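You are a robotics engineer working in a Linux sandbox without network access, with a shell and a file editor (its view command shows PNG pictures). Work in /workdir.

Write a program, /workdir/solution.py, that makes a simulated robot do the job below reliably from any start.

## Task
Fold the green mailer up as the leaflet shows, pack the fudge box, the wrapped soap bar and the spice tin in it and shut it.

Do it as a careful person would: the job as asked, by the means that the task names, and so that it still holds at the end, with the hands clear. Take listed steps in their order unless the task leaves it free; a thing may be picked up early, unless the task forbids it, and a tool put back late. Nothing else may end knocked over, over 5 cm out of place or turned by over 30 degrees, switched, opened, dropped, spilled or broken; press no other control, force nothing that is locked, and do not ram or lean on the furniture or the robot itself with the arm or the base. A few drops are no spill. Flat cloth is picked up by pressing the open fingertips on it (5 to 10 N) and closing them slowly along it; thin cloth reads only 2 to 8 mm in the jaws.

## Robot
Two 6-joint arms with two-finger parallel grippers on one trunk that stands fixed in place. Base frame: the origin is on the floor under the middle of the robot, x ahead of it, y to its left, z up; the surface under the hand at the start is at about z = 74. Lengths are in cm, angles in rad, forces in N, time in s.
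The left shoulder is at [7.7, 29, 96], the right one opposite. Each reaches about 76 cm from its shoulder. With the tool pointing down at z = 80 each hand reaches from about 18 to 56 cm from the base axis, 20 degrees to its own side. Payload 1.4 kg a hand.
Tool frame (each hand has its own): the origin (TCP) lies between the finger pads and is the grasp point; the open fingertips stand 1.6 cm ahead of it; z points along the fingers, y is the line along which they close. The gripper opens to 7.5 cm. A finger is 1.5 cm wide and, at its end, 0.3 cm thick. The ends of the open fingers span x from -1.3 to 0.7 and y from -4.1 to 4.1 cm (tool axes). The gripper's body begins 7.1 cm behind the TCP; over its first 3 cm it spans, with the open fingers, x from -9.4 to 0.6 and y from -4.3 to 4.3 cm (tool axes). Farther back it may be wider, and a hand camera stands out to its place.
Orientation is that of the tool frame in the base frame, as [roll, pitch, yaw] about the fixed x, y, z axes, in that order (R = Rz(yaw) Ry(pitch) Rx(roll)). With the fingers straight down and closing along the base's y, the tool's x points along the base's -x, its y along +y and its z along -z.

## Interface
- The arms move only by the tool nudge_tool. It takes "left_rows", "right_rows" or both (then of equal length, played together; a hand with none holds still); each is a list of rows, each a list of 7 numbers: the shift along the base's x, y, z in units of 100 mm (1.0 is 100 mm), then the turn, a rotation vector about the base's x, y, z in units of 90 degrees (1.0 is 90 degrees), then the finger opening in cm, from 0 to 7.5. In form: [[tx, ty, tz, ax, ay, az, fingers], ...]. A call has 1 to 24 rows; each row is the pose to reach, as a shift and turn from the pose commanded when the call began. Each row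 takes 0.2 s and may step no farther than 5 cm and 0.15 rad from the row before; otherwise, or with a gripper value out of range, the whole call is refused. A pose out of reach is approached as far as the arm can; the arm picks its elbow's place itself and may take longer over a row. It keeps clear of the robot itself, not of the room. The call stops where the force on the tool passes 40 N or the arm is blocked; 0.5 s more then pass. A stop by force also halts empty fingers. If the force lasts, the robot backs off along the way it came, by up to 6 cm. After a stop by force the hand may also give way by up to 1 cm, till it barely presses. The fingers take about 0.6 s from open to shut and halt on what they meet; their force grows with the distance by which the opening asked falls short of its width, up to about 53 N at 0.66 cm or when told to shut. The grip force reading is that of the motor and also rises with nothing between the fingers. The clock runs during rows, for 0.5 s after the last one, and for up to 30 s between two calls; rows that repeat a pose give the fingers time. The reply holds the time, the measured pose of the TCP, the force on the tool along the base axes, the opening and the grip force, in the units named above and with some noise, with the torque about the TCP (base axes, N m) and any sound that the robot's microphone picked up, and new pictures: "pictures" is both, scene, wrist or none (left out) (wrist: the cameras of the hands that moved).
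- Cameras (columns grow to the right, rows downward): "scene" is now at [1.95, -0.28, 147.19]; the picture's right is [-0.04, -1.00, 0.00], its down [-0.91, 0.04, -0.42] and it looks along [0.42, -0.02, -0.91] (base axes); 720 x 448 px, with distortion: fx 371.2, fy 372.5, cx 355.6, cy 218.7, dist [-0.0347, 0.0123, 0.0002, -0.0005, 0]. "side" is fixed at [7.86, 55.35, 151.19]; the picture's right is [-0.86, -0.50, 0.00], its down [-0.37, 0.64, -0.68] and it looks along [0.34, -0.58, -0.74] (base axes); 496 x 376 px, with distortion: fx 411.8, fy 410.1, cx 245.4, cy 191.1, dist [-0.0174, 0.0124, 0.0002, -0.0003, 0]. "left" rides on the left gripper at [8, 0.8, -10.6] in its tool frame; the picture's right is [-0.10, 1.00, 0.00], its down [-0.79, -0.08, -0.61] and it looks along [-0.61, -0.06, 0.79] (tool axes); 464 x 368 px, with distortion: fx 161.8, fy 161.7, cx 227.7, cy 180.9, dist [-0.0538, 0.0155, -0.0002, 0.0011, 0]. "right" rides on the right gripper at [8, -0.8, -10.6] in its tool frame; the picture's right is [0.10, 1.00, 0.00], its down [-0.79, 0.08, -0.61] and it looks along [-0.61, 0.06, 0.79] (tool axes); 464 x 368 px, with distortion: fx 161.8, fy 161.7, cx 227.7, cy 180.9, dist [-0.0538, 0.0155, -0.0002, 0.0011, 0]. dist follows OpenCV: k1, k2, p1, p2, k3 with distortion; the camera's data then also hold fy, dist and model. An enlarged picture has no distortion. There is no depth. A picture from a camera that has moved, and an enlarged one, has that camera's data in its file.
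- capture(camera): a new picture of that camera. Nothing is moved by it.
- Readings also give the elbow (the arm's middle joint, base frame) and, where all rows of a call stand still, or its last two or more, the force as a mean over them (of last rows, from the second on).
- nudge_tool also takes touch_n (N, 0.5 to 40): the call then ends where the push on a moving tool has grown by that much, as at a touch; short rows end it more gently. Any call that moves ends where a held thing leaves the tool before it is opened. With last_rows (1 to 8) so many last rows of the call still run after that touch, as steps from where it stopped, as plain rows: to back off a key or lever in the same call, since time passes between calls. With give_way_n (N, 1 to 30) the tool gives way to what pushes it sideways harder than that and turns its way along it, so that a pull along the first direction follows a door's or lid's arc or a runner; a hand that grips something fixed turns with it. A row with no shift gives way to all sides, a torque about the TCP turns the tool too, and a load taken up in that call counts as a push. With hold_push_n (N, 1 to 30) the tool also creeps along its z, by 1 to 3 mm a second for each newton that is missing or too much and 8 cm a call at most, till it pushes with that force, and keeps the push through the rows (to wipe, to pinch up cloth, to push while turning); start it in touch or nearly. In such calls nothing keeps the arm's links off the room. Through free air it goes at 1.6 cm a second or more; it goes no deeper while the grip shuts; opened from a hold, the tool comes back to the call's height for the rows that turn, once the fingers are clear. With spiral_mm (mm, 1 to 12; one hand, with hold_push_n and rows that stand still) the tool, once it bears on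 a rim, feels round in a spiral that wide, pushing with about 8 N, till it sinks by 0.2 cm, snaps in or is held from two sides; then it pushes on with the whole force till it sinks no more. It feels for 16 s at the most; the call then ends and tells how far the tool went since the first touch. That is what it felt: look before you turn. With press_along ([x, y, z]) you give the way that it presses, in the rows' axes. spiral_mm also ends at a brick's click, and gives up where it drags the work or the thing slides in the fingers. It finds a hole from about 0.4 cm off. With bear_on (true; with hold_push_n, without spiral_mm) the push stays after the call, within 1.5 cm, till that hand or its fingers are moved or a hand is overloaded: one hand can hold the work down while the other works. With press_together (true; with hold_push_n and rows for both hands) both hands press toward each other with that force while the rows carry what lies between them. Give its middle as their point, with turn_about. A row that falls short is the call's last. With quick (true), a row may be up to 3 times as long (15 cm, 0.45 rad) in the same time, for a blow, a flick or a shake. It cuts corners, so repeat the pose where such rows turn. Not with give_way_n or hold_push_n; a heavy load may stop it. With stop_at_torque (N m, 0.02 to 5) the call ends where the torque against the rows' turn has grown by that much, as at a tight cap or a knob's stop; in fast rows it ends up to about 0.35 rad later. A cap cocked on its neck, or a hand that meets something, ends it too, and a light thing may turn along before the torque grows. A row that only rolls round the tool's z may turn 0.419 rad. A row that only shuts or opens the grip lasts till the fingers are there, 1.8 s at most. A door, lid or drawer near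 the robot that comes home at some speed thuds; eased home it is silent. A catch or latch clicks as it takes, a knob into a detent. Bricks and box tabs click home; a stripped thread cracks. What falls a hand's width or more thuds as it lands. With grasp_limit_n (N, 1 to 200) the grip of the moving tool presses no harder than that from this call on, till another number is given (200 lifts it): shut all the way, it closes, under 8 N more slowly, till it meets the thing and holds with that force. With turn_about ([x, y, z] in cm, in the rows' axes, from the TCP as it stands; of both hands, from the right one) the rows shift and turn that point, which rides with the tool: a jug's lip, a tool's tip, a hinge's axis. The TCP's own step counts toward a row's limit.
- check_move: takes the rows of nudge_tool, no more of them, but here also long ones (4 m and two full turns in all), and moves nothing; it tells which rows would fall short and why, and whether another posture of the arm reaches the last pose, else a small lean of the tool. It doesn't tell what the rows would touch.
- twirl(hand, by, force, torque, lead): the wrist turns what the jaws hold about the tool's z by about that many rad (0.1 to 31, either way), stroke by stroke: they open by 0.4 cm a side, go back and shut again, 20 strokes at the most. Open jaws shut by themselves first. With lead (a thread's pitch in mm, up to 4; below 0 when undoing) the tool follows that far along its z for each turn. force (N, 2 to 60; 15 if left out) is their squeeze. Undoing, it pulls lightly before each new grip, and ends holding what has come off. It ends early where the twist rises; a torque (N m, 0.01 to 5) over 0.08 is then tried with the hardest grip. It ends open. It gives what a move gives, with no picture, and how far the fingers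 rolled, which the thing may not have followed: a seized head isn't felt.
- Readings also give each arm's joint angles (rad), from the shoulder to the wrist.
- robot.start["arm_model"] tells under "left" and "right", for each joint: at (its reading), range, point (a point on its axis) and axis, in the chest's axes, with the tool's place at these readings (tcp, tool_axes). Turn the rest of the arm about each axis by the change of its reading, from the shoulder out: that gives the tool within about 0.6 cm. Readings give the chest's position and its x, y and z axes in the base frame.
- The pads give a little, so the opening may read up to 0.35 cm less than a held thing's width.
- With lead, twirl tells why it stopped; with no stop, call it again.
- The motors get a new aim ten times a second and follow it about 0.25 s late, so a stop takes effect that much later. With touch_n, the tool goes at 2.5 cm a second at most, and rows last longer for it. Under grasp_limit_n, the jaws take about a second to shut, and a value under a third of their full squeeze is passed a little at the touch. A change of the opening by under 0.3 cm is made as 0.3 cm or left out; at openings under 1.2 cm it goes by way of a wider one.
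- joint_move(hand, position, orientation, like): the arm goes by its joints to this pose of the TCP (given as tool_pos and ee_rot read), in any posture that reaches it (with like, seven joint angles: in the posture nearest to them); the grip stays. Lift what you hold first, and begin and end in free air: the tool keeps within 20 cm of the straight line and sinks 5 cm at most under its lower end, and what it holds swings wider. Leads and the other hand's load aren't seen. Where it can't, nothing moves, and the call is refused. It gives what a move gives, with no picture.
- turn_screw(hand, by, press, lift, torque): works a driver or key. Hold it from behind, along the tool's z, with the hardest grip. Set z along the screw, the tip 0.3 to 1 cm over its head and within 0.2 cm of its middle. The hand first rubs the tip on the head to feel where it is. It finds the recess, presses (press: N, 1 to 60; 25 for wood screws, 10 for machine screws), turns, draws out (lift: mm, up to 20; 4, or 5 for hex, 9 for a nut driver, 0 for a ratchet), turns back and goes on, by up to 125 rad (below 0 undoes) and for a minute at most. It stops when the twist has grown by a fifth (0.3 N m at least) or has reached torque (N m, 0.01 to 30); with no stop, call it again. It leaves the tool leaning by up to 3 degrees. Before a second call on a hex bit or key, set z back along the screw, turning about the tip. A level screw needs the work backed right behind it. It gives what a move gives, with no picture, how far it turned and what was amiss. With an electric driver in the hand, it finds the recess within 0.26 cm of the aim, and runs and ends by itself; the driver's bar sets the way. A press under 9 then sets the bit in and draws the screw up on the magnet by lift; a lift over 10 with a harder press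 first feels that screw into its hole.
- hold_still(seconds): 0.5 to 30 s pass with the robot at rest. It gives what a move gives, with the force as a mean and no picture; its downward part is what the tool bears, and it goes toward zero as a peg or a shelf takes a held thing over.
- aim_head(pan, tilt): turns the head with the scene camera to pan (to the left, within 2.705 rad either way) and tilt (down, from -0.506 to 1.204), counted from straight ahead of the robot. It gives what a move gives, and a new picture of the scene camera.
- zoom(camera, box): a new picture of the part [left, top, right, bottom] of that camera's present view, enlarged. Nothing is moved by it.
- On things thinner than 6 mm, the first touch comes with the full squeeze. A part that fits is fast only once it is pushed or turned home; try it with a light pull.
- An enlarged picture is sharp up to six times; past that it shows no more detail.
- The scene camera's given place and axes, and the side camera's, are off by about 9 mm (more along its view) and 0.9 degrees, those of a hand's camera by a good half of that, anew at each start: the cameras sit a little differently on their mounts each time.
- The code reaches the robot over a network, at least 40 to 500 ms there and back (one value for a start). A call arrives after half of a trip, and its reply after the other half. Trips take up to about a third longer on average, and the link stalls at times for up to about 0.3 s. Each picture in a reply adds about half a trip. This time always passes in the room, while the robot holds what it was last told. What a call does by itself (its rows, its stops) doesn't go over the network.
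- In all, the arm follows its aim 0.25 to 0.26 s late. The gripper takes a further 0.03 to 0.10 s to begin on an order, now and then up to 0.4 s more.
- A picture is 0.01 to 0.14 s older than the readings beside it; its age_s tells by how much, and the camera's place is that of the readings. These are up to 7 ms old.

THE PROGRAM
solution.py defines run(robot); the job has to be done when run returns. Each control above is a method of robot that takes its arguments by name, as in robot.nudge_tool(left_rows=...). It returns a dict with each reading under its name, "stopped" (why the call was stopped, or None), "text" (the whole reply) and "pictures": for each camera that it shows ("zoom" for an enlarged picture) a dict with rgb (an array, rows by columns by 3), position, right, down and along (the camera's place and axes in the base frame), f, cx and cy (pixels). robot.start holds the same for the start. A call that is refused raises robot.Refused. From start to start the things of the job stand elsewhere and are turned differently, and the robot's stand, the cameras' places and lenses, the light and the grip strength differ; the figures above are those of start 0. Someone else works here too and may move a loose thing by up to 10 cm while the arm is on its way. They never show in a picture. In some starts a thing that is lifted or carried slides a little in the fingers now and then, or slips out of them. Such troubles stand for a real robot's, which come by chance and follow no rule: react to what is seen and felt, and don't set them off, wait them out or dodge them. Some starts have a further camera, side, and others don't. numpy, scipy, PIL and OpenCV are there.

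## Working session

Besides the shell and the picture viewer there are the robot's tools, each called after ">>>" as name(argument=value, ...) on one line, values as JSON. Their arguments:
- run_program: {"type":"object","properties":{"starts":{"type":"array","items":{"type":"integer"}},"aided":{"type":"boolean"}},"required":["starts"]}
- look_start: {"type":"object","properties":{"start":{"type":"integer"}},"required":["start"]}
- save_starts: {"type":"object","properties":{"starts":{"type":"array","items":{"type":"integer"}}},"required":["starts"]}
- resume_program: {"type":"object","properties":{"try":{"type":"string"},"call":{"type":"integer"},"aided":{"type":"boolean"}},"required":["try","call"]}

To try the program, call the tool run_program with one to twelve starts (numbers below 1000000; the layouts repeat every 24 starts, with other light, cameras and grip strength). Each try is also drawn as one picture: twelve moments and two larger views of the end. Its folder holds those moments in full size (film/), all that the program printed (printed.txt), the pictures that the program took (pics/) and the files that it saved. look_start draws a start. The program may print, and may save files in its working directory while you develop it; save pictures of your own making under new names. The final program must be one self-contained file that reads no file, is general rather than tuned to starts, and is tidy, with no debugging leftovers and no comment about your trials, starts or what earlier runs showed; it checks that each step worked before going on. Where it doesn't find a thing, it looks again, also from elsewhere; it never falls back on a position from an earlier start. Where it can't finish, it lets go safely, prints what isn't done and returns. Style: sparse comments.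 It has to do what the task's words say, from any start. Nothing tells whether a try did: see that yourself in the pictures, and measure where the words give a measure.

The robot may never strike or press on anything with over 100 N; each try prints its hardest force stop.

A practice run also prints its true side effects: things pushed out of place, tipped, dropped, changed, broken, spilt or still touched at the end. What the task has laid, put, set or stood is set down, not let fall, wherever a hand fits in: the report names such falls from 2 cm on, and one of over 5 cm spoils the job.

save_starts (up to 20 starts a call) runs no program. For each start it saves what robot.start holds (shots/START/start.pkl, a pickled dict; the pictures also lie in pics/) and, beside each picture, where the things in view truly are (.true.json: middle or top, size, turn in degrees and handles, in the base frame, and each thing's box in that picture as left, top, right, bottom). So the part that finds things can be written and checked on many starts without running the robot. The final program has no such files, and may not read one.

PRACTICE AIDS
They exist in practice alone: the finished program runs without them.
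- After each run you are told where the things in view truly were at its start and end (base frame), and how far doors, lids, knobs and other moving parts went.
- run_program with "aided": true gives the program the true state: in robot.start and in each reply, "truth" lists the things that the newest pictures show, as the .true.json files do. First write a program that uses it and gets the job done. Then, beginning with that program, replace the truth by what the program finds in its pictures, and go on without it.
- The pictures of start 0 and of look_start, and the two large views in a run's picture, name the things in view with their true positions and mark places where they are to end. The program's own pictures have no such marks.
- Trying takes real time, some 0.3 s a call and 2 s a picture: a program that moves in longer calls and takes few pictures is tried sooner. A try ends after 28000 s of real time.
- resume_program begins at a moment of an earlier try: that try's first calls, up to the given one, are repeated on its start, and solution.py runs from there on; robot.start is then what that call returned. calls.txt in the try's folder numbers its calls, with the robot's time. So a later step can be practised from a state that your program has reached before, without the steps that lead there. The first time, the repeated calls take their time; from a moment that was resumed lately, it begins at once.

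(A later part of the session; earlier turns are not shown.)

```bash
cd /workdir; cat src/a_motion.py
```

```text
"""Folds the green mailer, packs the fudge, the soap and the tin in it, and shuts it."""
import copy
import re

import cv2
import numpy as np
from scipy import ndimage
from scipy.optimize import least_squares
from scipy.spatial.transform import Rotation

HANDS = ("left", "right")
SIDE = {"left": -1, "right": 1}
OTHER = {"left": "right", "right": "left"}
TABLE = 74.0
rad, ramp, norm = np.radians, np.interp, np.linalg.norm


class Stopped(Exception):
    """A move was cut short."""


class Stuck(Exception):
    """A step could not be done."""


def vec(*values):
    return np.array(values, float)


def unit(v):
    return np.asarray(v, float) / norm(v)


def turned(vector):
    return cv2.Rodrigues(np.asarray(vector, float))[0]


def rotvec(R):
    return Rotation.from_matrix(R).as_rotvec()


def rot(axis, degrees):
    return turned(unit(axis) * rad(degrees))


def cos_sin(degrees):
    return np.cos(rad(degrees)), np.sin(rad(degrees))


def frame(z, x):
    z = unit(z)
    x = unit(x - z * (x @ z))
    return np.stack([x, np.cross(z, x), z], 1)


def twist(point, axis):
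    S = np.zeros((4, 4))
    S[:3, :3] = np.cross(np.eye(3), axis)
    S[:3, 3] = np.cross(point, axis)
    return S


def swings(twists, angles):
    a = np.asarray(angles)[..., None, None]
    return np.eye(4) + np.sin(a) * twists + (1 - np.cos(a)) * (twists @ twists)


def carried(T, points):
    return (T[..., :3, :3] @ points[..., None])[..., 0] + T[..., :3, 3]


X, Y, Z = np.eye(3)
TCP, TIP, PALM = vec(0, 0, 0), vec(0, 0, 1.6), vec(0.6, 0, -7.1)


# ---------------------------------------------------------------- the arms

class Kinematics:
    JOINTS = [0, 1, 3, 4, 5, 6]

    def __init__(self, model, chest):
        self.at = np.array(model["at"])[self.JOINTS]
        self.low, self.high = np.array(model["range"])[self.JOINTS].T
        self.point = np.array(model["point"])[self.JOINTS] + chest
        self.axis = np.array([unit(model["axis"][i]) for i in self.JOINTS])
        self.tcp = np.array(model["tcp"]) + chest
        self.R = Rotation.from_matrix(np.array(model["tool_axes"]).T).as_matrix()
        self.twists = np.array([twist(p, a) for p, a in zip(self.point, self.axis)])

    def corrected(self, offsets, shift, tilt):
        new, B, foot = copy.copy(self), turned([*tilt, 0]), self.point[0]
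        new.at, new.axis, new.R = self.at - offsets, self.axis @ B.T, B @ self.R
        new.point, new.tcp = ((p - foot) @ B.T + foot + shift for p in (self.point, self.tcp))
        new.twists = np.array([twist(p, a) for p, a in zip(new.point, new.axis)])
        return new

    def links(self, q):
        T = swings(self.twists, q - self.at)
        for i in range(1, 6):
            T[..., i, :, :] = T[..., i - 1, :, :] @ T[..., i, :, :]
        return T

    def pose(self, q):
        T = self.links(q)[..., 5, :, :]
        return carried(T, self.tcp), T[..., :3, :3] @ self.R

    def jacobian(self, q, at=TCP):
        T = self.links(q)
        axes = (T[:, :3, :3] @ self.axis[..., None])[..., 0]
        return np.cross(axes, carried(T[5], self.tcp + self.R @ at) - carried(T, self.point)), axes

    def solve(self, p, R, q):
        low = np.maximum(self.low + 0.04, [-9, -9, 0.35, -9, -9, -9])
        for _ in range(50):
            pq, Rq = self.pose(q)
            miss = np.r_[p - pq, 20 * rotvec(R @ Rq.T)]
            if norm(miss) < 3e-3:
                break
            levers, axes = self.jacobian(q)
            J = np.r_[levers.T, 20 * axes.T]
            step = J.T @ np.linalg.solve(J @ J.T + 0.5 * np.eye(6), miss)
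            q = np.clip(q + step * min(1, 0.4 / (np.abs(step).max() + 1e-9)), low, self.high - 0.04)
        return q, norm(miss)

    def reach(self, goal):
        """The joint angles for a goal, sought from a middling posture, and by how much they miss it."""
        ahead = goal.p - 20 * goal.R[:, 2] - self.point[0]
        home = self.point[3] - self.point[0]
        pan = np.arctan2(np.cross(home, ahead) @ self.axis[0], home[:2] @ ahead[:2])
        seeds = [vec(self.at[0] + pan, 0.5, 1.7, 1.0, 1.57, roll) for roll in (0, -1.4, 1.4)]
        return min((self.solve(goal.p, goal.R, q) for q in seeds), key=lambda found: round(found[1], 2))

    def spheres(self, q, grip, load=0):
        """Balls that fill the hand, a load of that radius in it, and the forearm."""
        balls = [(0, 0, 0.5, load)] if load else []
        for z, back, thick in ((1.3, 0.9, 0.35), (0.2, 1.7, 0.5), (-1.2, 2.9, 0.75), (-2.6, 4.2, 1.1), (-4, 5.6, 1.6), (-5.6, 7.8, 2.3)):
            balls += [(x, side * (grip + thick) / 2, z, max(thick / 2, 0.4))
                      for x in np.linspace(0.4 - back, 0.2, int(back / 1.7) + 2) for side in (-1, 1)]
        wide = max(5, grip / 2 + 2.7) - 1.5
        balls += [(x, y, -8.6, 1.7) for x in np.linspace(-8.1, -0.7, 5) for y in np.linspace(-wide, wide, 4)]
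        balls += [(-4.4, 0, z, 3.2) for z in (-12, -14.5, -17)] + [(x, 0, -12.8, 0.9) for x in (0, 2, 4, 6)] + [(8.7, 0, -11.7, 2.5)]
        balls, T = np.array(balls), self.links(q)
        hand = (balls[:, :3] @ self.R.T + self.tcp) @ T[..., 5, :3, :3].swapaxes(-1, -2) + T[..., 5, None, :3, 3]
        mix = np.zeros((9, 6))
        mix[:6, 2], mix[:6, 3] = np.linspace(1, 0, 6), np.linspace(0, 1, 6)
        mix[6:, 3], mix[6:, 4], mix[6:, 5] = (0.5, 0, 0), (0.5, 1, 0), (0, 0, 1)
        return np.concatenate([hand, mix @ carried(T, self.point)], -2), np.r_[balls[:, 3], [4.2] * 9]


class Goal:
    """A pose of the TCP, a finger opening, and the force that the hand is to exert there."""

    def __init__(self, p, R, grip=None, force=(0, 0, 0), q=None):
        self.p, self.R, self.grip, self.force, self.q = np.asarray(p, float), R, grip, np.array(force, float), q

    def shifted(self, by):
        return Goal(self.p + by, self.R, self.grip)

    def raised(self, by):
        return self.shifted(Z * by)

    def backed(self, by):
        return self.shifted(-self.R[:, 2] * by)

    def slack(self):
        return self.shifted(0)

    def pushing(self, force):
        return Goal(self.p, self.R, self.grip, self.force + force)

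    def opened(self, grip):
        return Goal(self.p, self.R, grip, self.force)


class Arm:
    """Turns wanted poses into commands that allow for the joints' friction and softness."""
    FRICTION = vec(0.005, 0.017, 0.014, 0.018, 0.018, 0.015)
    STIFFNESS = vec(80, 80, 80, 10, 10, 10) * 100

    def __init__(self, hand, start):
        self.hand, self.contact = hand, TIP
        self.nominal = self.kin = Kinematics(start["arm_model"][hand], np.array(start["chest position"]))
        self.read(start)
        self.rebase()

    def read(self, reply):
        h = self.hand
        self.reading = np.array(reply[h + "_tool_pos"], float), Rotation.from_euler("xyz", reply[h + "_ee_rot"]).as_matrix()
        self.q = self.nominal.solve(*self.reading, np.array(reply[h + "_joint angles"])[Kinematics.JOINTS])[0]
        self.width = reply[h + "_grip_width"]

    def rebase(self):
        self.sent, self.want, self.lead, self.force = self.reading, self.q, np.zeros(6), np.zeros(3)
        self.grip = getattr(self, "grip", float(np.clip(self.width, 0, 7.5)))

    def point(self, at=TIP):
        p, R = self.kin.pose(self.q)
        return p + R @ at

    @property
    def here(self):
        return Goal(*self.kin.pose(self.q), self.grip)

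    @property
    def shortfall(self):
        p, R = self.kin.pose(self.want)
        return p + R @ TIP - self.point()

    @property
    def exerted(self):
        """The force that the fingertips exert, judged by how far they fall short."""
        levers = self.kin.jacobian(self.q, TIP)[0]
        return self.force + np.linalg.solve(levers.T / self.STIFFNESS @ levers, self.shortfall)

    def path(self, goal, speed):
        """Joint angles and forces, row by row, from the last command to the goal."""
        q, (p, R) = self.want, self.kin.pose(self.want)
        if goal.q is not None:
            probe = self.kin.pose(np.linspace(q, goal.q, 7))[0]
            n = int(max(norm(np.diff(probe, axis=0), axis=1).sum() / speed, np.abs(goal.q - q).max() / 0.1)) + 1
            qs = np.linspace(q, goal.q, n + 1)
        else:
            turn = rotvec(goal.R @ R.T)
            n = int(max(norm(goal.p - p) / speed, norm(turn) / 0.08, norm(goal.force - self.force) / 4)) + 1
            qs = [q]
            for s in np.arange(1, n + 1) / n:
                qs.append(self.kin.solve(p + (goal.p - p) * s, turned(turn * s) @ R, qs[-1])[0])
        return np.c_[qs, np.linspace(self.force, goal.force, n + 1)]

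    def command(self, q, force, grip):
        self.lead = np.clip(self.lead + (q - self.want) * 4, np.minimum(-self.FRICTION, self.lead),
                            np.maximum(self.FRICTION, self.lead))
        self.want, self.force, self.grip = q, force, grip
        aim = q + self.lead + self.kin.jacobian(q, self.contact)[0] @ force / self.STIFFNESS
        return self.nominal.pose(np.clip(aim, self.kin.low + 0.01, self.kin.high - 0.01)) + (grip,)

    def correction(self):
        error = self.want - self.q
        held, way = self.nominal.solve(*self.sent, self.q)[0] - self.q, np.sign(error)
        self.lead = np.where(np.abs(error) > 0.002, way * np.clip(held * way, 0.85 * self.FRICTION, 0.05), held - error)
        return self.command(self.want, self.force, self.grip)


class Body:
    def __init__(self, robot):
        self.robot, self.heard = robot, ""
        self.arm = {h: Arm(h, robot.start) for h in HANDS}

    def move(self, ways, speed=2.5, rest=0, **options):
        """Runs each hand through its goals; the hands reach their n-th goals together."""
        rows = {h: [] for h in ways}
        for i in range(max(map(len, ways.values()))):
            goals = {h: way[min(i, len(way) - 1)] for h, way in ways.items()}
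            paths = {h: self.arm[h].path(goal, speed) for h, goal in goals.items()}
            n = max(map(len, paths.values())) - 1
            for h, path in paths.items():
                arm, grip = self.arm[h], goals[h].grip
                grips = np.linspace(arm.grip, arm.grip if grip is None else grip, n + 1)
                states = np.array([ramp(np.linspace(0, len(path) - 1, n + 1), range(len(path)), c) for c in path.T]).T
                rows[h] += [arm.command(state[:6], state[6:], g) for state, g in zip(states[1:], grips[1:])]
        self.play({h: seq + seq[-1:] * rest for h, seq in rows.items()}, **options)

    def settle(self, *hands):
        for _ in range(2):
            off = [h for h in hands if norm(self.arm[h].shortfall) > 0.15]
            self.play({h: [self.arm[h].correction()] * 2 for h in off})

    def fingers(self, grips, rest=3, **options):
        for h, grip in grips.items():
            self.arm[h].grip = grip
        self.play({h: [self.arm[h].sent + (grip,)] * rest for h, grip in grips.items()}, **options)

    def play(self, rows, carrying=False, **options):
        """Plays rows of commanded poses. Unless the hand is carrying, card that leaves the fingers is no loss."""
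        self.heard = ""
        while any(rows.values()):
            rows, args = self.shortened(rows), dict(options)
            for h, seq in rows.items():
                p0, R0 = self.arm[h].sent
                args[h + "_rows"] = [[*map(float, (p - p0) / 10), *map(float, rotvec(R @ R0.T) / (np.pi / 2)), float(grip)]
                                     for p, R, grip in seq[:24]]
                self.arm[h].sent = seq[:24][-1][:2]
            reply = self.robot.nudge_tool(**args)
            self.heard += reply["text"]
            for arm in self.arm.values():
                arm.read(reply)
            played, lost = 24, re.search(r"stopped in row (\d+).*left the tool", reply["text"])
            short = [h for h in rows if h + " hand out of reach" in reply["text"]]
            if lost and not carrying:
                played, count = int(lost.group(1)) - 1, max(map(len, rows.values()))
                for h, arm in self.arm.items():
                    rows.setdefault(h, [arm.sent + (arm.grip,)] * count)
                    arm.sent = arm.reading
            elif reply["stopped"] or short:
                for h in HANDS if reply["stopped"] else short:
                    self.arm[h].rebase()
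                raise Stopped(reply["stopped"] or "out of reach")
            rows = {h: seq[played:] for h, seq in rows.items()}

    def shortened(self, rows):
        """The same rows, with more put in wherever a step would be too long."""
        out, last = {h: [] for h in rows}, {h: self.arm[h].sent for h in rows}
        for step in zip(*rows.values()):
            step = dict(zip(rows, step))
            turn = {h: rotvec(step[h][1] @ last[h][1].T) for h in rows}
            n = 1 + int(max(max(norm(step[h][0] - last[h][0]) / 4.8, norm(turn[h]) / 0.145) for h in rows))
            for h, (p, R, grip) in step.items():
                p0, R0 = last[h]
                out[h] += [(p0 + (p - p0) * s, turned(turn[h] * s) @ R0, grip) for s in np.arange(1, n + 1) / n]
                last[h] = (p, R)
        return out
```

```bash
cd /workdir; cat src/b_model.py
```

```text
# ---------------------------------------------------------------- the mailer
# Its axes: u along it to the right, v toward the lid, z up. Each panel has its parent, a point and
# the direction of its crease, and its outline on the flat blank.

def blank_panels():
    def mirrored(half):
        return half + [(-u, v) for u, v in half[::-1]]

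    notch = [(1.05 * np.cos(a), -11.8 + 1.05 * np.sin(a)) for a in rad([72, 36, 0])]
    panels = {
        "base": (None, (0, 0), (1, 0), mirrored([(9.8, -5.65), (9.8, 5.65)])),
        "front": ("base", (0, -5.65), (-1, 0), mirrored(notch + [(9.5, -11.8), (9.5, -5.65)])),
        "back": ("base", (0, 5.65), (1, 0), mirrored([(9.5, 5.65), (9.5, 11.75)])),
        "lid": ("back", (0, 11.75), (1, 0), mirrored([(8.73, 11.75), (8.73, 22.8)])),
        "flap": ("lid", (0, 22.8), (1, 0), mirrored([(8.26, 22.8), (8.26, 26.2), (7.9, 27.25), (7.2, 27.95), (6.2, 28.3)])),
    }
    ear = [(9.5, 6.1), (14.3, 6.1), (14.76, 6.55), (14.76, 9.98), (12.25, 11.4), (9.5, 11.62)]
    wing = [(8.73, 11.95), (10.15, 12.5), (11.25, 13.2), (12.35, 14.35), (13.3, 15.7), (13.93, 16.85), (13.93, 20.28), (8.73, 22.17)]
    for h, s in SIDE.items():
        for name, parent, outline in (
                ("outer", "base", [(9.8, -5.8), (15.93, -5.8), (15.93, 5.8), (9.8, 5.8)]),
                ("top", h + " outer", [(15.93, -5.42), (16.57, -5.42), (16.57, 5.42), (15.93, 5.42)]),
                ("inner", h + " top", [(16.57, -5.39), (22.56, -5.07), (22.56, 5.07), (16.57, 5.39)]),
                ("front ear", "front", [(u, -v) for u, v in ear[::-1]]), ("back ear", "back", ear), ("wing", "lid", wing)):
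            panels[h + " " + name] = (parent, (s * outline[0][0], 0), (0, -s), [(s * u, v) for u, v in outline[::s]])
    return panels


CARD = 0.3
PANELS = blank_panels()
NAMES = list(PANELS)
PARENTS = [NAMES.index(p[0] or "base") for p in PANELS.values()]
HINGES = np.array([twist(vec(*p[1], 0), vec(*p[2], 0)) for p in PANELS.values()])
OUTLINES = [np.array(p[3]) for p in PANELS.values()]


def panel_map():
    """Which panel covers each millimetre of the blank (-1: none)."""
    cells = np.full((640, 640), -1, np.int16)
    for i, outline in enumerate(OUTLINES):
        cv2.fillPoly(cells, [np.round((outline[:, ::-1] + 32) * 80).astype(np.int32)], i, shift=3)
    return cells


PANEL_MAP = panel_map()


def panel_at(uv):
    cell = np.clip(uv * 10 + 320.5, 0, 639).astype(int)
    return PANEL_MAP[cell[..., 0], cell[..., 1]]


def placements(states):
    """The panels' frames for states of x, y, turn and the creases' folds (cm and degrees)."""
    T = swings(HINGES, rad(states[..., 2:]))
    c, s = cos_sin(states[..., 2] - 90)
    T[..., 0, :, :] = np.eye(4)
    T[..., 0, 0, 0], T[..., 0, 0, 1], T[..., 0, 1, 0], T[..., 0, 1, 1] = c, -s, s, c
    T[..., 0, :2, 3], T[..., 0, 2, 3] = states[..., :2], TABLE + CARD / 2
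    for i in range(1, len(NAMES)):
        T[..., i, :, :] = T[..., PARENTS[i], :, :] @ T[..., i, :, :]
    return T


class Mailer:
    """Where the mailer lies, and how far each crease is folded."""

    def __init__(self, state):
        self.state = np.r_[state, np.zeros(len(NAMES) + 2 - len(state))]
        self.x, self.y, self.turn = self.state[:3]
        self.origin, self.R = vec(self.x, self.y, TABLE), rot(Z, self.turn - 90)

    def __getitem__(self, crease):
        return self.state[NAMES.index(crease) + 2]

    def folded(self, folds):
        return Mailer(np.r_[self.state[:3], [folds.get(name, self[name]) for name in NAMES[1:]]])

    def at(self, x, y, turn=0):
        return Mailer(np.r_[x, y, turn, self.state[3:]])

    def pitched(self, degrees, lift):
        """Tipped over its back crease, or for a negative angle over its front crease."""
        new, pivot, R = copy.copy(self), Y * np.copysign(5.65, degrees), rot(X, -degrees)
        new.origin, new.R = self.point(pivot - R @ pivot + Z * lift), self.R @ R
        return new

    def point(self, local):
        return self.origin + local @ self.R.T

    def local(self, point, hand="right"):
        return (point - self.origin) @ self.R * vec(SIDE[hand], 1, 1)

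    def surface(self):
        uv = np.mgrid[-23:23:0.6, -12:29:0.6].reshape(2, -1).T
        panel = panel_at(uv)
        return carried(placements(self.state)[panel], np.c_[uv, np.zeros(len(uv))])[panel >= 0]

    def goal(self, hand, point, z, x, grip=None, force=(0, 0, 0), at=TIP):
        """Brings the tool's point `at` to a point. It is given for the right hand; the left gets the mirror image."""
        mirror = vec(SIDE[hand], 1, 1)
        R = self.R @ frame(mirror * z, mirror * x)
        return Goal(self.point(mirror * point) - R @ (at * vec(1, SIDE[hand], 1)), R, grip, self.R @ (mirror * force))


# ---------------------------------------------------------------- ways through free air

class Room:
    """Distances to the table, the robot's front, some points and some balls."""
    CORNER, CELLS = vec(8, -64, TABLE), (80, 128, 44)

    def __init__(self, points, balls=((), ())):
        free = np.ones(self.CELLS, bool)
        cells = np.round(points - self.CORNER).astype(int)
        free[tuple(cells[((cells >= 0) & (cells < self.CELLS)).all(1)].T)] = False
        for centre, radius in zip(*balls):
            low, high = (np.clip(centre - self.CORNER + way * radius + 0.5, 0, self.CELLS).astype(int) for way in (-1, 1))
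            block = tuple(map(slice, low, high))
            free[block] &= norm(np.moveaxis(np.mgrid[block], 0, -1) + self.CORNER - centre, axis=-1) > radius
        self.distance = ndimage.distance_transform_edt(free).astype(np.float32) - 0.2

    def clearance(self, points):
        cells = np.clip(points - self.CORNER + 0.5, 0, np.array(self.CELLS) - 1).astype(int)
        front = np.maximum(points[..., 0] - 14.5, points[..., 2] - 90)
        beyond = np.maximum(points[..., 2] - TABLE - self.CELLS[2], 0)
        return np.minimum(self.distance[cells[..., 0], cells[..., 1], cells[..., 2]] + beyond,
                          np.minimum(points[..., 2] - TABLE + 0.7, front))

    def route(self, arm, goal, load=0):
        """Goals that take the arm to a goal: straight by its joints if that is clear, else by two postures on the way."""
        kin, grip = arm.kin, arm.grip if goal.grip is None else goal.grip
        start, end = arm.want, kin.reach(goal)[0]
        blend = np.array([ramp(np.linspace(0, 3, 37), range(4), row) for row in np.eye(4)]).T

        def costs(vias):
            nodes = np.concatenate([np.tile(start, (len(vias), 1, 1)), vias, np.tile(end, (len(vias), 1, 1))], 1)
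            points, radii = kin.spheres(blend @ nodes, grip, load)
            danger = np.maximum(2.4 + 0.3 * radii - (self.clearance(points) - radii), 0).max(-1) ** 3
            steps = norm(np.diff(points[:, :, ::6], axis=1), axis=-1).max(-1)
            return steps.sum(-1), (steps * 2 * (danger[:, 1:] + danger[:, :-1])).sum(-1)

        best = np.linspace(start, end, 4)[1:3]
        if costs(best[None])[1][0] < 6:
            return [Goal(goal.p, goal.R, grip, q=end)]
        outward = -Y * SIDE[arm.hand]
        near = [[q] + [kin.solve(p + shift, R, q)[0] for shift in
                       (-7 * R[:, 2], 9 * Z, 10 * outward + 4 * Z, 6 * Z - 7 * X, 16 * outward + 10 * Z - 5 * X)]
                for q in (start, end) for p, R in [kin.pose(q)]]
        vias = np.array([best] + [[a, b] for a in near[0] for b in near[1]])
        noise, low = np.random.default_rng(0), np.maximum(kin.low + 0.06, [-9, -9, 0.5, -9, -9, -9])
        for spread in np.geomspace(0.25, 0.04, 9):
            kept = vias[np.argsort(sum(costs(vias)))[:4]]
            changes = noise.normal(size=(10, 4, 2, 6)) * (noise.random((10, 4, 2, 6)) < 0.5) * vec(0.5, 0.6, 0.7, 1, 1, 1.5)
            vias = np.r_[kept, np.clip(kept + spread * changes, low, kin.high - 0.06).reshape(-1, 2, 6)]
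        return [Goal(*kin.pose(q), grip, q=q) for q in (*vias[np.argmin(sum(costs(vias)))], end)]
```

```bash
cd /workdir; cat src/c_vision.py
```

```text
# ---------------------------------------------------------------- pictures

def edge_samples(step=0.7):
    """Points along the panels' outlines: the panel, the place, the direction, and the free room beyond."""
    rings = list(enumerate(OUTLINES))
    rings += [(0, vec(u, v) + vec((-0.22, 1), (0.22, 1), (0.22, -1), (-0.22, -1))) for u in (-9.17, 9.17) for v in (-2.95, 2.95)]
    found = []
    for panel, ring in rings:
        for a, b in zip(ring, np.roll(ring, -1, 0)):
            along, count = unit(b - a), max(1, round(norm(b - a) / step))
            for point in a + (b - a) * (np.arange(count)[:, None] + 0.5) / count:
                beyond = panel_at(point + vec(along[1], -along[0]) * vec(0.15, 0.5, 0.9)[:, None])
                kind = "cut" if beyond[0] in (-1, panel) else "crease"
                found.append((panel, [*point, 0], [*along, 0], "rim" if (beyond < 0).all() else kind))
    return map(np.array, zip(*found))


EDGE_PANEL, EDGE_POINT, EDGE_ALONG, EDGE_KIND = edge_samples()


def nudged(pose, change):
    return pose[0] + pose[1] @ change[:3], pose[1] @ turned(change[3:])


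class View:
    def __init__(self, picture, pose, balls=((), ())):
        self.pose, self.dist = pose, picture.get("dist")
        self.focus, self.centre = vec(picture["f"], picture.get("fy", picture["f"])), vec(picture["cx"], picture["cy"])
        self.image = cv2.GaussianBlur(picture["rgb"].astype(np.float32), (0, 0), 0.8)
        self.size = np.array(self.image.shape[1::-1])
        self.hidden = np.zeros(self.image.shape[:2], np.uint8)
        for centre, radius in zip(*balls):
            self.hide(centre, radius)

    def hide(self, centre, radius):
        toward = centre - self.pose[0]
        if toward @ self.pose[1][:, 2] > radius:
            ring = frame(toward, self.pose[1][:, 0])[:, :2] @ np.array(cos_sin(np.arange(0, 360, 30)))
            cv2.fillPoly(self.hidden, [self.pixels(centre + ring.T * radius).astype(np.int32)], 1)

    def pixels(self, points, pose=None):
        p, R = pose or self.pose
        seen = (points - p) @ R
        x, y = (seen[..., i] / np.maximum(seen[..., 2], 0.5) for i in (0, 1))
        if self.dist is not None:
            k1, k2, p1, p2 = self.dist[:4]
            r = np.minimum(x * x + y * y, 4)
            gain = 1 + k1 * r + k2 * r * r
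            x, y = x * gain + 2 * p1 * x * y + p2 * (r + 2 * x * x), y * gain + 2 * p2 * x * y + p1 * (r + 2 * y * y)
        return np.stack([x, y], -1) * self.focus + self.centre

    def sample(self, image, pixels):
        return cv2.remap(image, pixels.astype(np.float32), None, cv2.INTER_LINEAR, borderMode=cv2.BORDER_REPLICATE)

    def shows(self, pixels):
        cell = np.clip(pixels + 0.5, 0, self.size - 1).astype(int)
        return ((pixels > 3) & (pixels < self.size - 4)).all(-1) & (self.hidden[cell[..., 1], cell[..., 0]] == 0)

    def from_above(self, grid, height):
        """The logarithms of the colours at a grid of places at that height, and where they are in view."""
        pixels = self.pixels(np.dstack([grid, np.full(grid.shape[:2], TABLE + height)]))
        return np.log(self.sample(self.image, pixels) + 4), self.shows(pixels)

    def rim(self, points, along, pose, reach):
        """Where green gives way to another colour near these points of an outline."""
        at = self.pixels(points, pose)
        way = self.pixels(points + 0.05 * along, pose) - at
        way /= norm(way, axis=1, keepdims=True) + 1e-9
        out, steps = way[:, ::-1] * (-1, 1), np.arange(-reach - 2, reach + 2.1, 0.5)
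        line = at[:, None] + out[:, None] * steps[:, None]
        colour = sum(self.sample(self.image, line + way[:, None] * k) for k in (-1, 0, 1)) / 3 + 3
        excess, green = colour[..., 1] - colour[..., 0], np.log(colour[..., 1] / colour[..., 0])
        fall = excess[:, 2:-4] - excess[:, 4:-2]
        score = fall * (green[:, :-6] > 0.2) * (green[:, 6:] < 0.15) * np.exp(-(steps[3:-3] / reach) ** 2)
        i, k = np.arange(len(at)), np.clip(score.argmax(1), 1, score.shape[1] - 2)
        before, peak, after = (fall[i, k + j] for j in (-1, 0, 1))
        offset = steps[k + 3] + 0.5 * np.clip(0.5 * (before - after) / np.minimum(before - 2 * peak + after, -1e-3), -1, 1)
        found = at + out * offset[:, None]
        return (score[i, k] > 2) & self.shows(found) & ((points - pose[0]) @ pose[1][:, 2] > 3), found, out

    def resect(self, blank, pose, reaches, doubt):
        """The camera's pose as the flat blank's outline tells it, and the weight that this has."""
        points = blank.point(EDGE_POINT[EDGE_KIND == "rim"] + Z * CARD)
        along, change = EDGE_ALONG[EDGE_KIND == "rim"] @ blank.R.T, np.zeros(6)
        for reach in reaches:
            good, found, out = self.rim(points, along, nudged(pose, change), reach)

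            def misses(c):
                return np.r_[((self.pixels(points[good], nudged(pose, c)) - found[good]) * out[good]).sum(1), 0.3 * c / doubt]

            fit = least_squares(misses, change, loss="cauchy", f_scale=max(0.5, reach / 5), x_scale=doubt, max_nfev=12)
            change = fit.x
        if (np.abs(fit.fun) < 0.5).sum() < max(60, 0.7 * good.sum()):
            return None
        spread = np.linalg.inv(fit.jac.T @ fit.jac) * 0.5 ** 2 + np.diag(np.repeat([0.06, 0.002], 3) ** 2)
        return nudged(pose, change), np.linalg.cholesky(np.linalg.inv(spread)).T


CELL = 0.25
GRID = np.moveaxis(np.mgrid[10:90:CELL, -62:62:CELL], 0, -1)


def silhouette(view, mailer):
    """What the mailer covers of the table's grid, as this view sees it."""
    cover, eye = np.zeros(GRID.shape[:2], np.uint8), view.pose[0]
    for T, outline in zip(placements(mailer.state), OUTLINES):
        corners = carried(T, np.c_[outline, np.zeros(len(outline))]) - eye
        ground = (eye + corners * (TABLE + CARD - eye[2]) / corners[:, 2:])[:, :2]
        cv2.fillPoly(cover, [np.round((ground - GRID[0, 0])[:, ::-1] / CELL * 8).astype(np.int32)], 1, shift=3)
    return cover


def locate(view, mailer, turns):
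    """Shifts and turns the mailer to where its silhouette covers the green best."""
    colour, shown = view.from_above(GRID, CARD)
    green = (np.clip((colour[..., 1] - colour[..., 0] - 0.17) * 10, -1, 1) * shown).astype(np.float32)[::2, ::2]
    best = (-np.inf, mailer)
    for turn in turns:
        trial = mailer.at(42, 0, mailer.turn + turn)
        cover = silhouette(view, trial)[::2, ::2].astype(np.float32)
        kernel = (1.5 * cover - 0.5 * cv2.dilate(cover, np.ones((7, 7))))[:140, 54:194]
        match = cv2.filter2D(green, -1, kernel, anchor=(70, 64), borderType=cv2.BORDER_CONSTANT)
        i, j = np.unravel_index(match.argmax(), match.shape)
        best = max(best, (match[i, j] / cover.sum(), trial.at(*GRID[2 * i, 2 * j], trial.turn)), key=lambda b: b[0])
    return best


def table_edge(view, mailer):
    """How far ahead the bare top begins."""
    colour, shown = view.from_above(GRID, 0)
    warm = colour[..., 0] - colour[..., 2]
    bare = shown & (np.abs(GRID[..., 1]) < 42) & (cv2.dilate(silhouette(view, mailer), np.ones((9, 9))) == 0)
    wood = np.median(warm[bare & (np.abs(GRID[..., 0] - mailer.x + 2) < 6)])
    share = ((warm > 0.68 * wood) & bare).sum(1) / np.maximum(bare.sum(1), 1)
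    rise = np.convolve(share, np.repeat([1, -1], 12), "same")
    return GRID[np.argmax(rise * (GRID[:, 0, 0] > 13) * (GRID[:, 0, 0] < mailer.x)), 0, 0] + 0.5


def clutter(view, mailer, goods):
    """Points that fill what stands about: the leaflet, known by its green drawings, and large yellowish things."""
    colour, shown = view.from_above(GRID, 0)
    red, blue = (cv2.blur(colour[..., i] - colour[..., 1], (5, 5)) for i in (0, 2))
    rest = shown & (GRID[..., 0] > mailer.x - 8) & (cv2.dilate(silhouette(view, mailer), np.ones((13, 13))) == 0)
    for good in goods:
        rest &= norm(GRID - good.centre[:2], axis=-1) > 6.5
    yellow = -blue - red - np.median((-blue - red)[rest & (np.abs(GRID[..., 1]) < 30)])
    points = [np.zeros((0, 3))]
    for mask, close, least, grow, height in ((red < -0.2, 41, 10, 3, 26), (yellow > 0.12, 13, 60, 0.5, 9)):
        mask = cv2.morphologyEx((mask & rest).astype(np.uint8), cv2.MORPH_OPEN, np.ones((5, 5)))
        count, labels = cv2.connectedComponents(cv2.morphologyEx(mask, cv2.MORPH_CLOSE, np.ones((close, close))))
        for part in (labels == i for i in range(1, count)):
            if (part & (mask > 0)).sum() * CELL ** 2 > least:
                hull = cv2.fillConvexPoly(np.zeros_like(mask), cv2.convexHull(cv2.findNonZero(part.astype(np.uint8))), 1)
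                foot = GRID[::4, ::4][ndimage.distance_transform_edt(hull == 0)[::4, ::4] * CELL <= grow]
                points += [np.c_[foot, np.full(len(foot), TABLE + z)] for z in range(height + 1)]
    return np.concatenate(points)


# ---------------------------------------------------------------- the goods

class Good:
    """The tin, or one of the two blocks (the fudge box and the soap bar), its length turned from the base's x."""

    def __init__(self, kind, centre, turn, length=7.25):
        self.kind, self.centre, self.turn = kind, np.asarray(centre, float), turn
        self.size = vec(5, 5, 2) if kind == "tin" else vec(length, 4.5, 2)

    def ring(self, level, count=32):
        """Points round the top (level 1) or the foot (level -1)."""
        if self.kind == "tin":
            flat = np.array(cos_sin(np.arange(count) * 360 / count)).T
        else:
            flat = np.array([ramp(np.arange(count) * 4 / count, range(5), c) for c in ((1, -1, -1, 1, 1), (1, 1, -1, -1, 1))]).T
        return self.centre + (np.c_[flat, np.full(count, level)] * self.size / 2) @ rot(Z, self.turn).T

    def surface(self):
        top = self.ring(1)
        return np.concatenate([self.ring(-1), self.ring(0)] + [top + (top.mean(0) - top) * s for s in (0, 0.4, 0.8)])


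def find_goods(view, kind, count, allowed, floor=0.0):
    """The places that stand out most on all sides: red for the tin, bright for the blocks."""
    colour, shown = view.from_above(GRID, floor + 1.4)
    r, g, b = np.moveaxis(colour, -1, 0)
    if kind == "tin":
        like, turns = np.clip((r - g) - 0.8 * (g - b), 0, 0.6), (0,)
    else:
        like, turns = (r + g) / 2 - 0.25 * np.log(1.03 - np.exp((r + g) / 2) / 259), range(0, 180, 10)
        plain = (shown & (r > g - 0.1) & (r < g + 0.8)).astype(np.float32)
        around = cv2.GaussianBlur(like * plain, (0, 0), 14) / (cv2.GaussianBlur(plain, (0, 0), 14) + 1e-4)
        like = np.where(plain, like, np.maximum(like, around) if floor == 0 else like)
    half, cells, scores = Good(kind, TCP, 0).size[:2] / 2, np.moveaxis(np.mgrid[-26:27, -26:27], 0, -1) * CELL, []
    for turn in turns:
        local = cells @ rot(Z, turn)[:2, :2]
        beyond = np.abs(local) - half
        out = norm(local, axis=-1) - half[0] if kind == "tin" else beyond.max(-1)
        sides = [(beyond.argmax(-1) == axis) & (way * local[..., axis] > 0) for axis in (0, 1) for way in (-1, 1)]
        bands = [(side & (out < -0.3) & (out > -1.5), side & (out > 0.4) & (out < 1.5)) for side in sides]
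        steps = np.sort([cv2.filter2D(like.astype(np.float32), -1, inner / inner.sum() - outer / outer.sum()) for inner, outer in bands], 0)
        scores.append(0.7 * steps[0] + 0.3 * steps[1])
    scores, goods = np.array(scores) * (allowed & (cv2.erode(shown.astype(np.uint8), np.ones((13, 13))) > 0)), []
    while len(goods) < count and scores.max() > 0.16:
        k, i, j = np.unravel_index(scores.argmax(), scores.shape)
        goods.append(sharpened(view, kind, vec(*GRID[i, j], turns[k]), floor))
        goods[-1].contrast = scores.max()
        scores[:, norm(GRID - GRID[i, j], axis=-1) < 4.2] = 0
    return goods


def sharpened(view, kind, place, floor):
    """The good near this place whose outline lies best on the picture's edges."""
    logs = np.log(view.image + 6)
    slope = [cv2.Sobel(logs, cv2.CV_32F, *order) for order in ((1, 0), (0, 1))]

    def good_at(place):
        return Good(kind, (*place[:2], TABLE + floor + 1), place[2], place[3])

    def sharpness(place):
        total = 0
        for level, weight in ((1, 1), (-1, 0.5)):
            ring = good_at(place).ring(level, 48)
            way, middle = np.roll(ring, -1, 0) - ring, (np.roll(ring, -1, 0) + ring) / 2
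            seen = (level > 0) | ((np.cross(way, Z) * (view.pose[0] - middle)).sum(1) > 0)
            at = view.pixels(middle[seen])
            way = view.pixels((middle + 0.1 * way)[seen]) - at
            across = view.sample(slope[0], at[None])[0] * way[:, 1:] - view.sample(slope[1], at[None])[0] * way[:, :1]
            total += weight * np.sqrt(norm(across, axis=1) / norm(way, axis=1)).mean()
        return total

    place = np.r_[place, 7.25]
    for step, count in ((0.2, 3), (0.08, 1), (0.04, 1)):
        moves = np.mgrid[-count:count + 1, -count:count + 1, -1:2, 0:1].reshape(4, -1).T * vec(1, 1, 20 * (kind != "tin"), 0) * step
        place = max(place + np.unique(moves, axis=0), key=sharpness)
        place = max((np.r_[place[:3], length] for length in (7, 7.5)), key=sharpness)
    return good_at(place)
```

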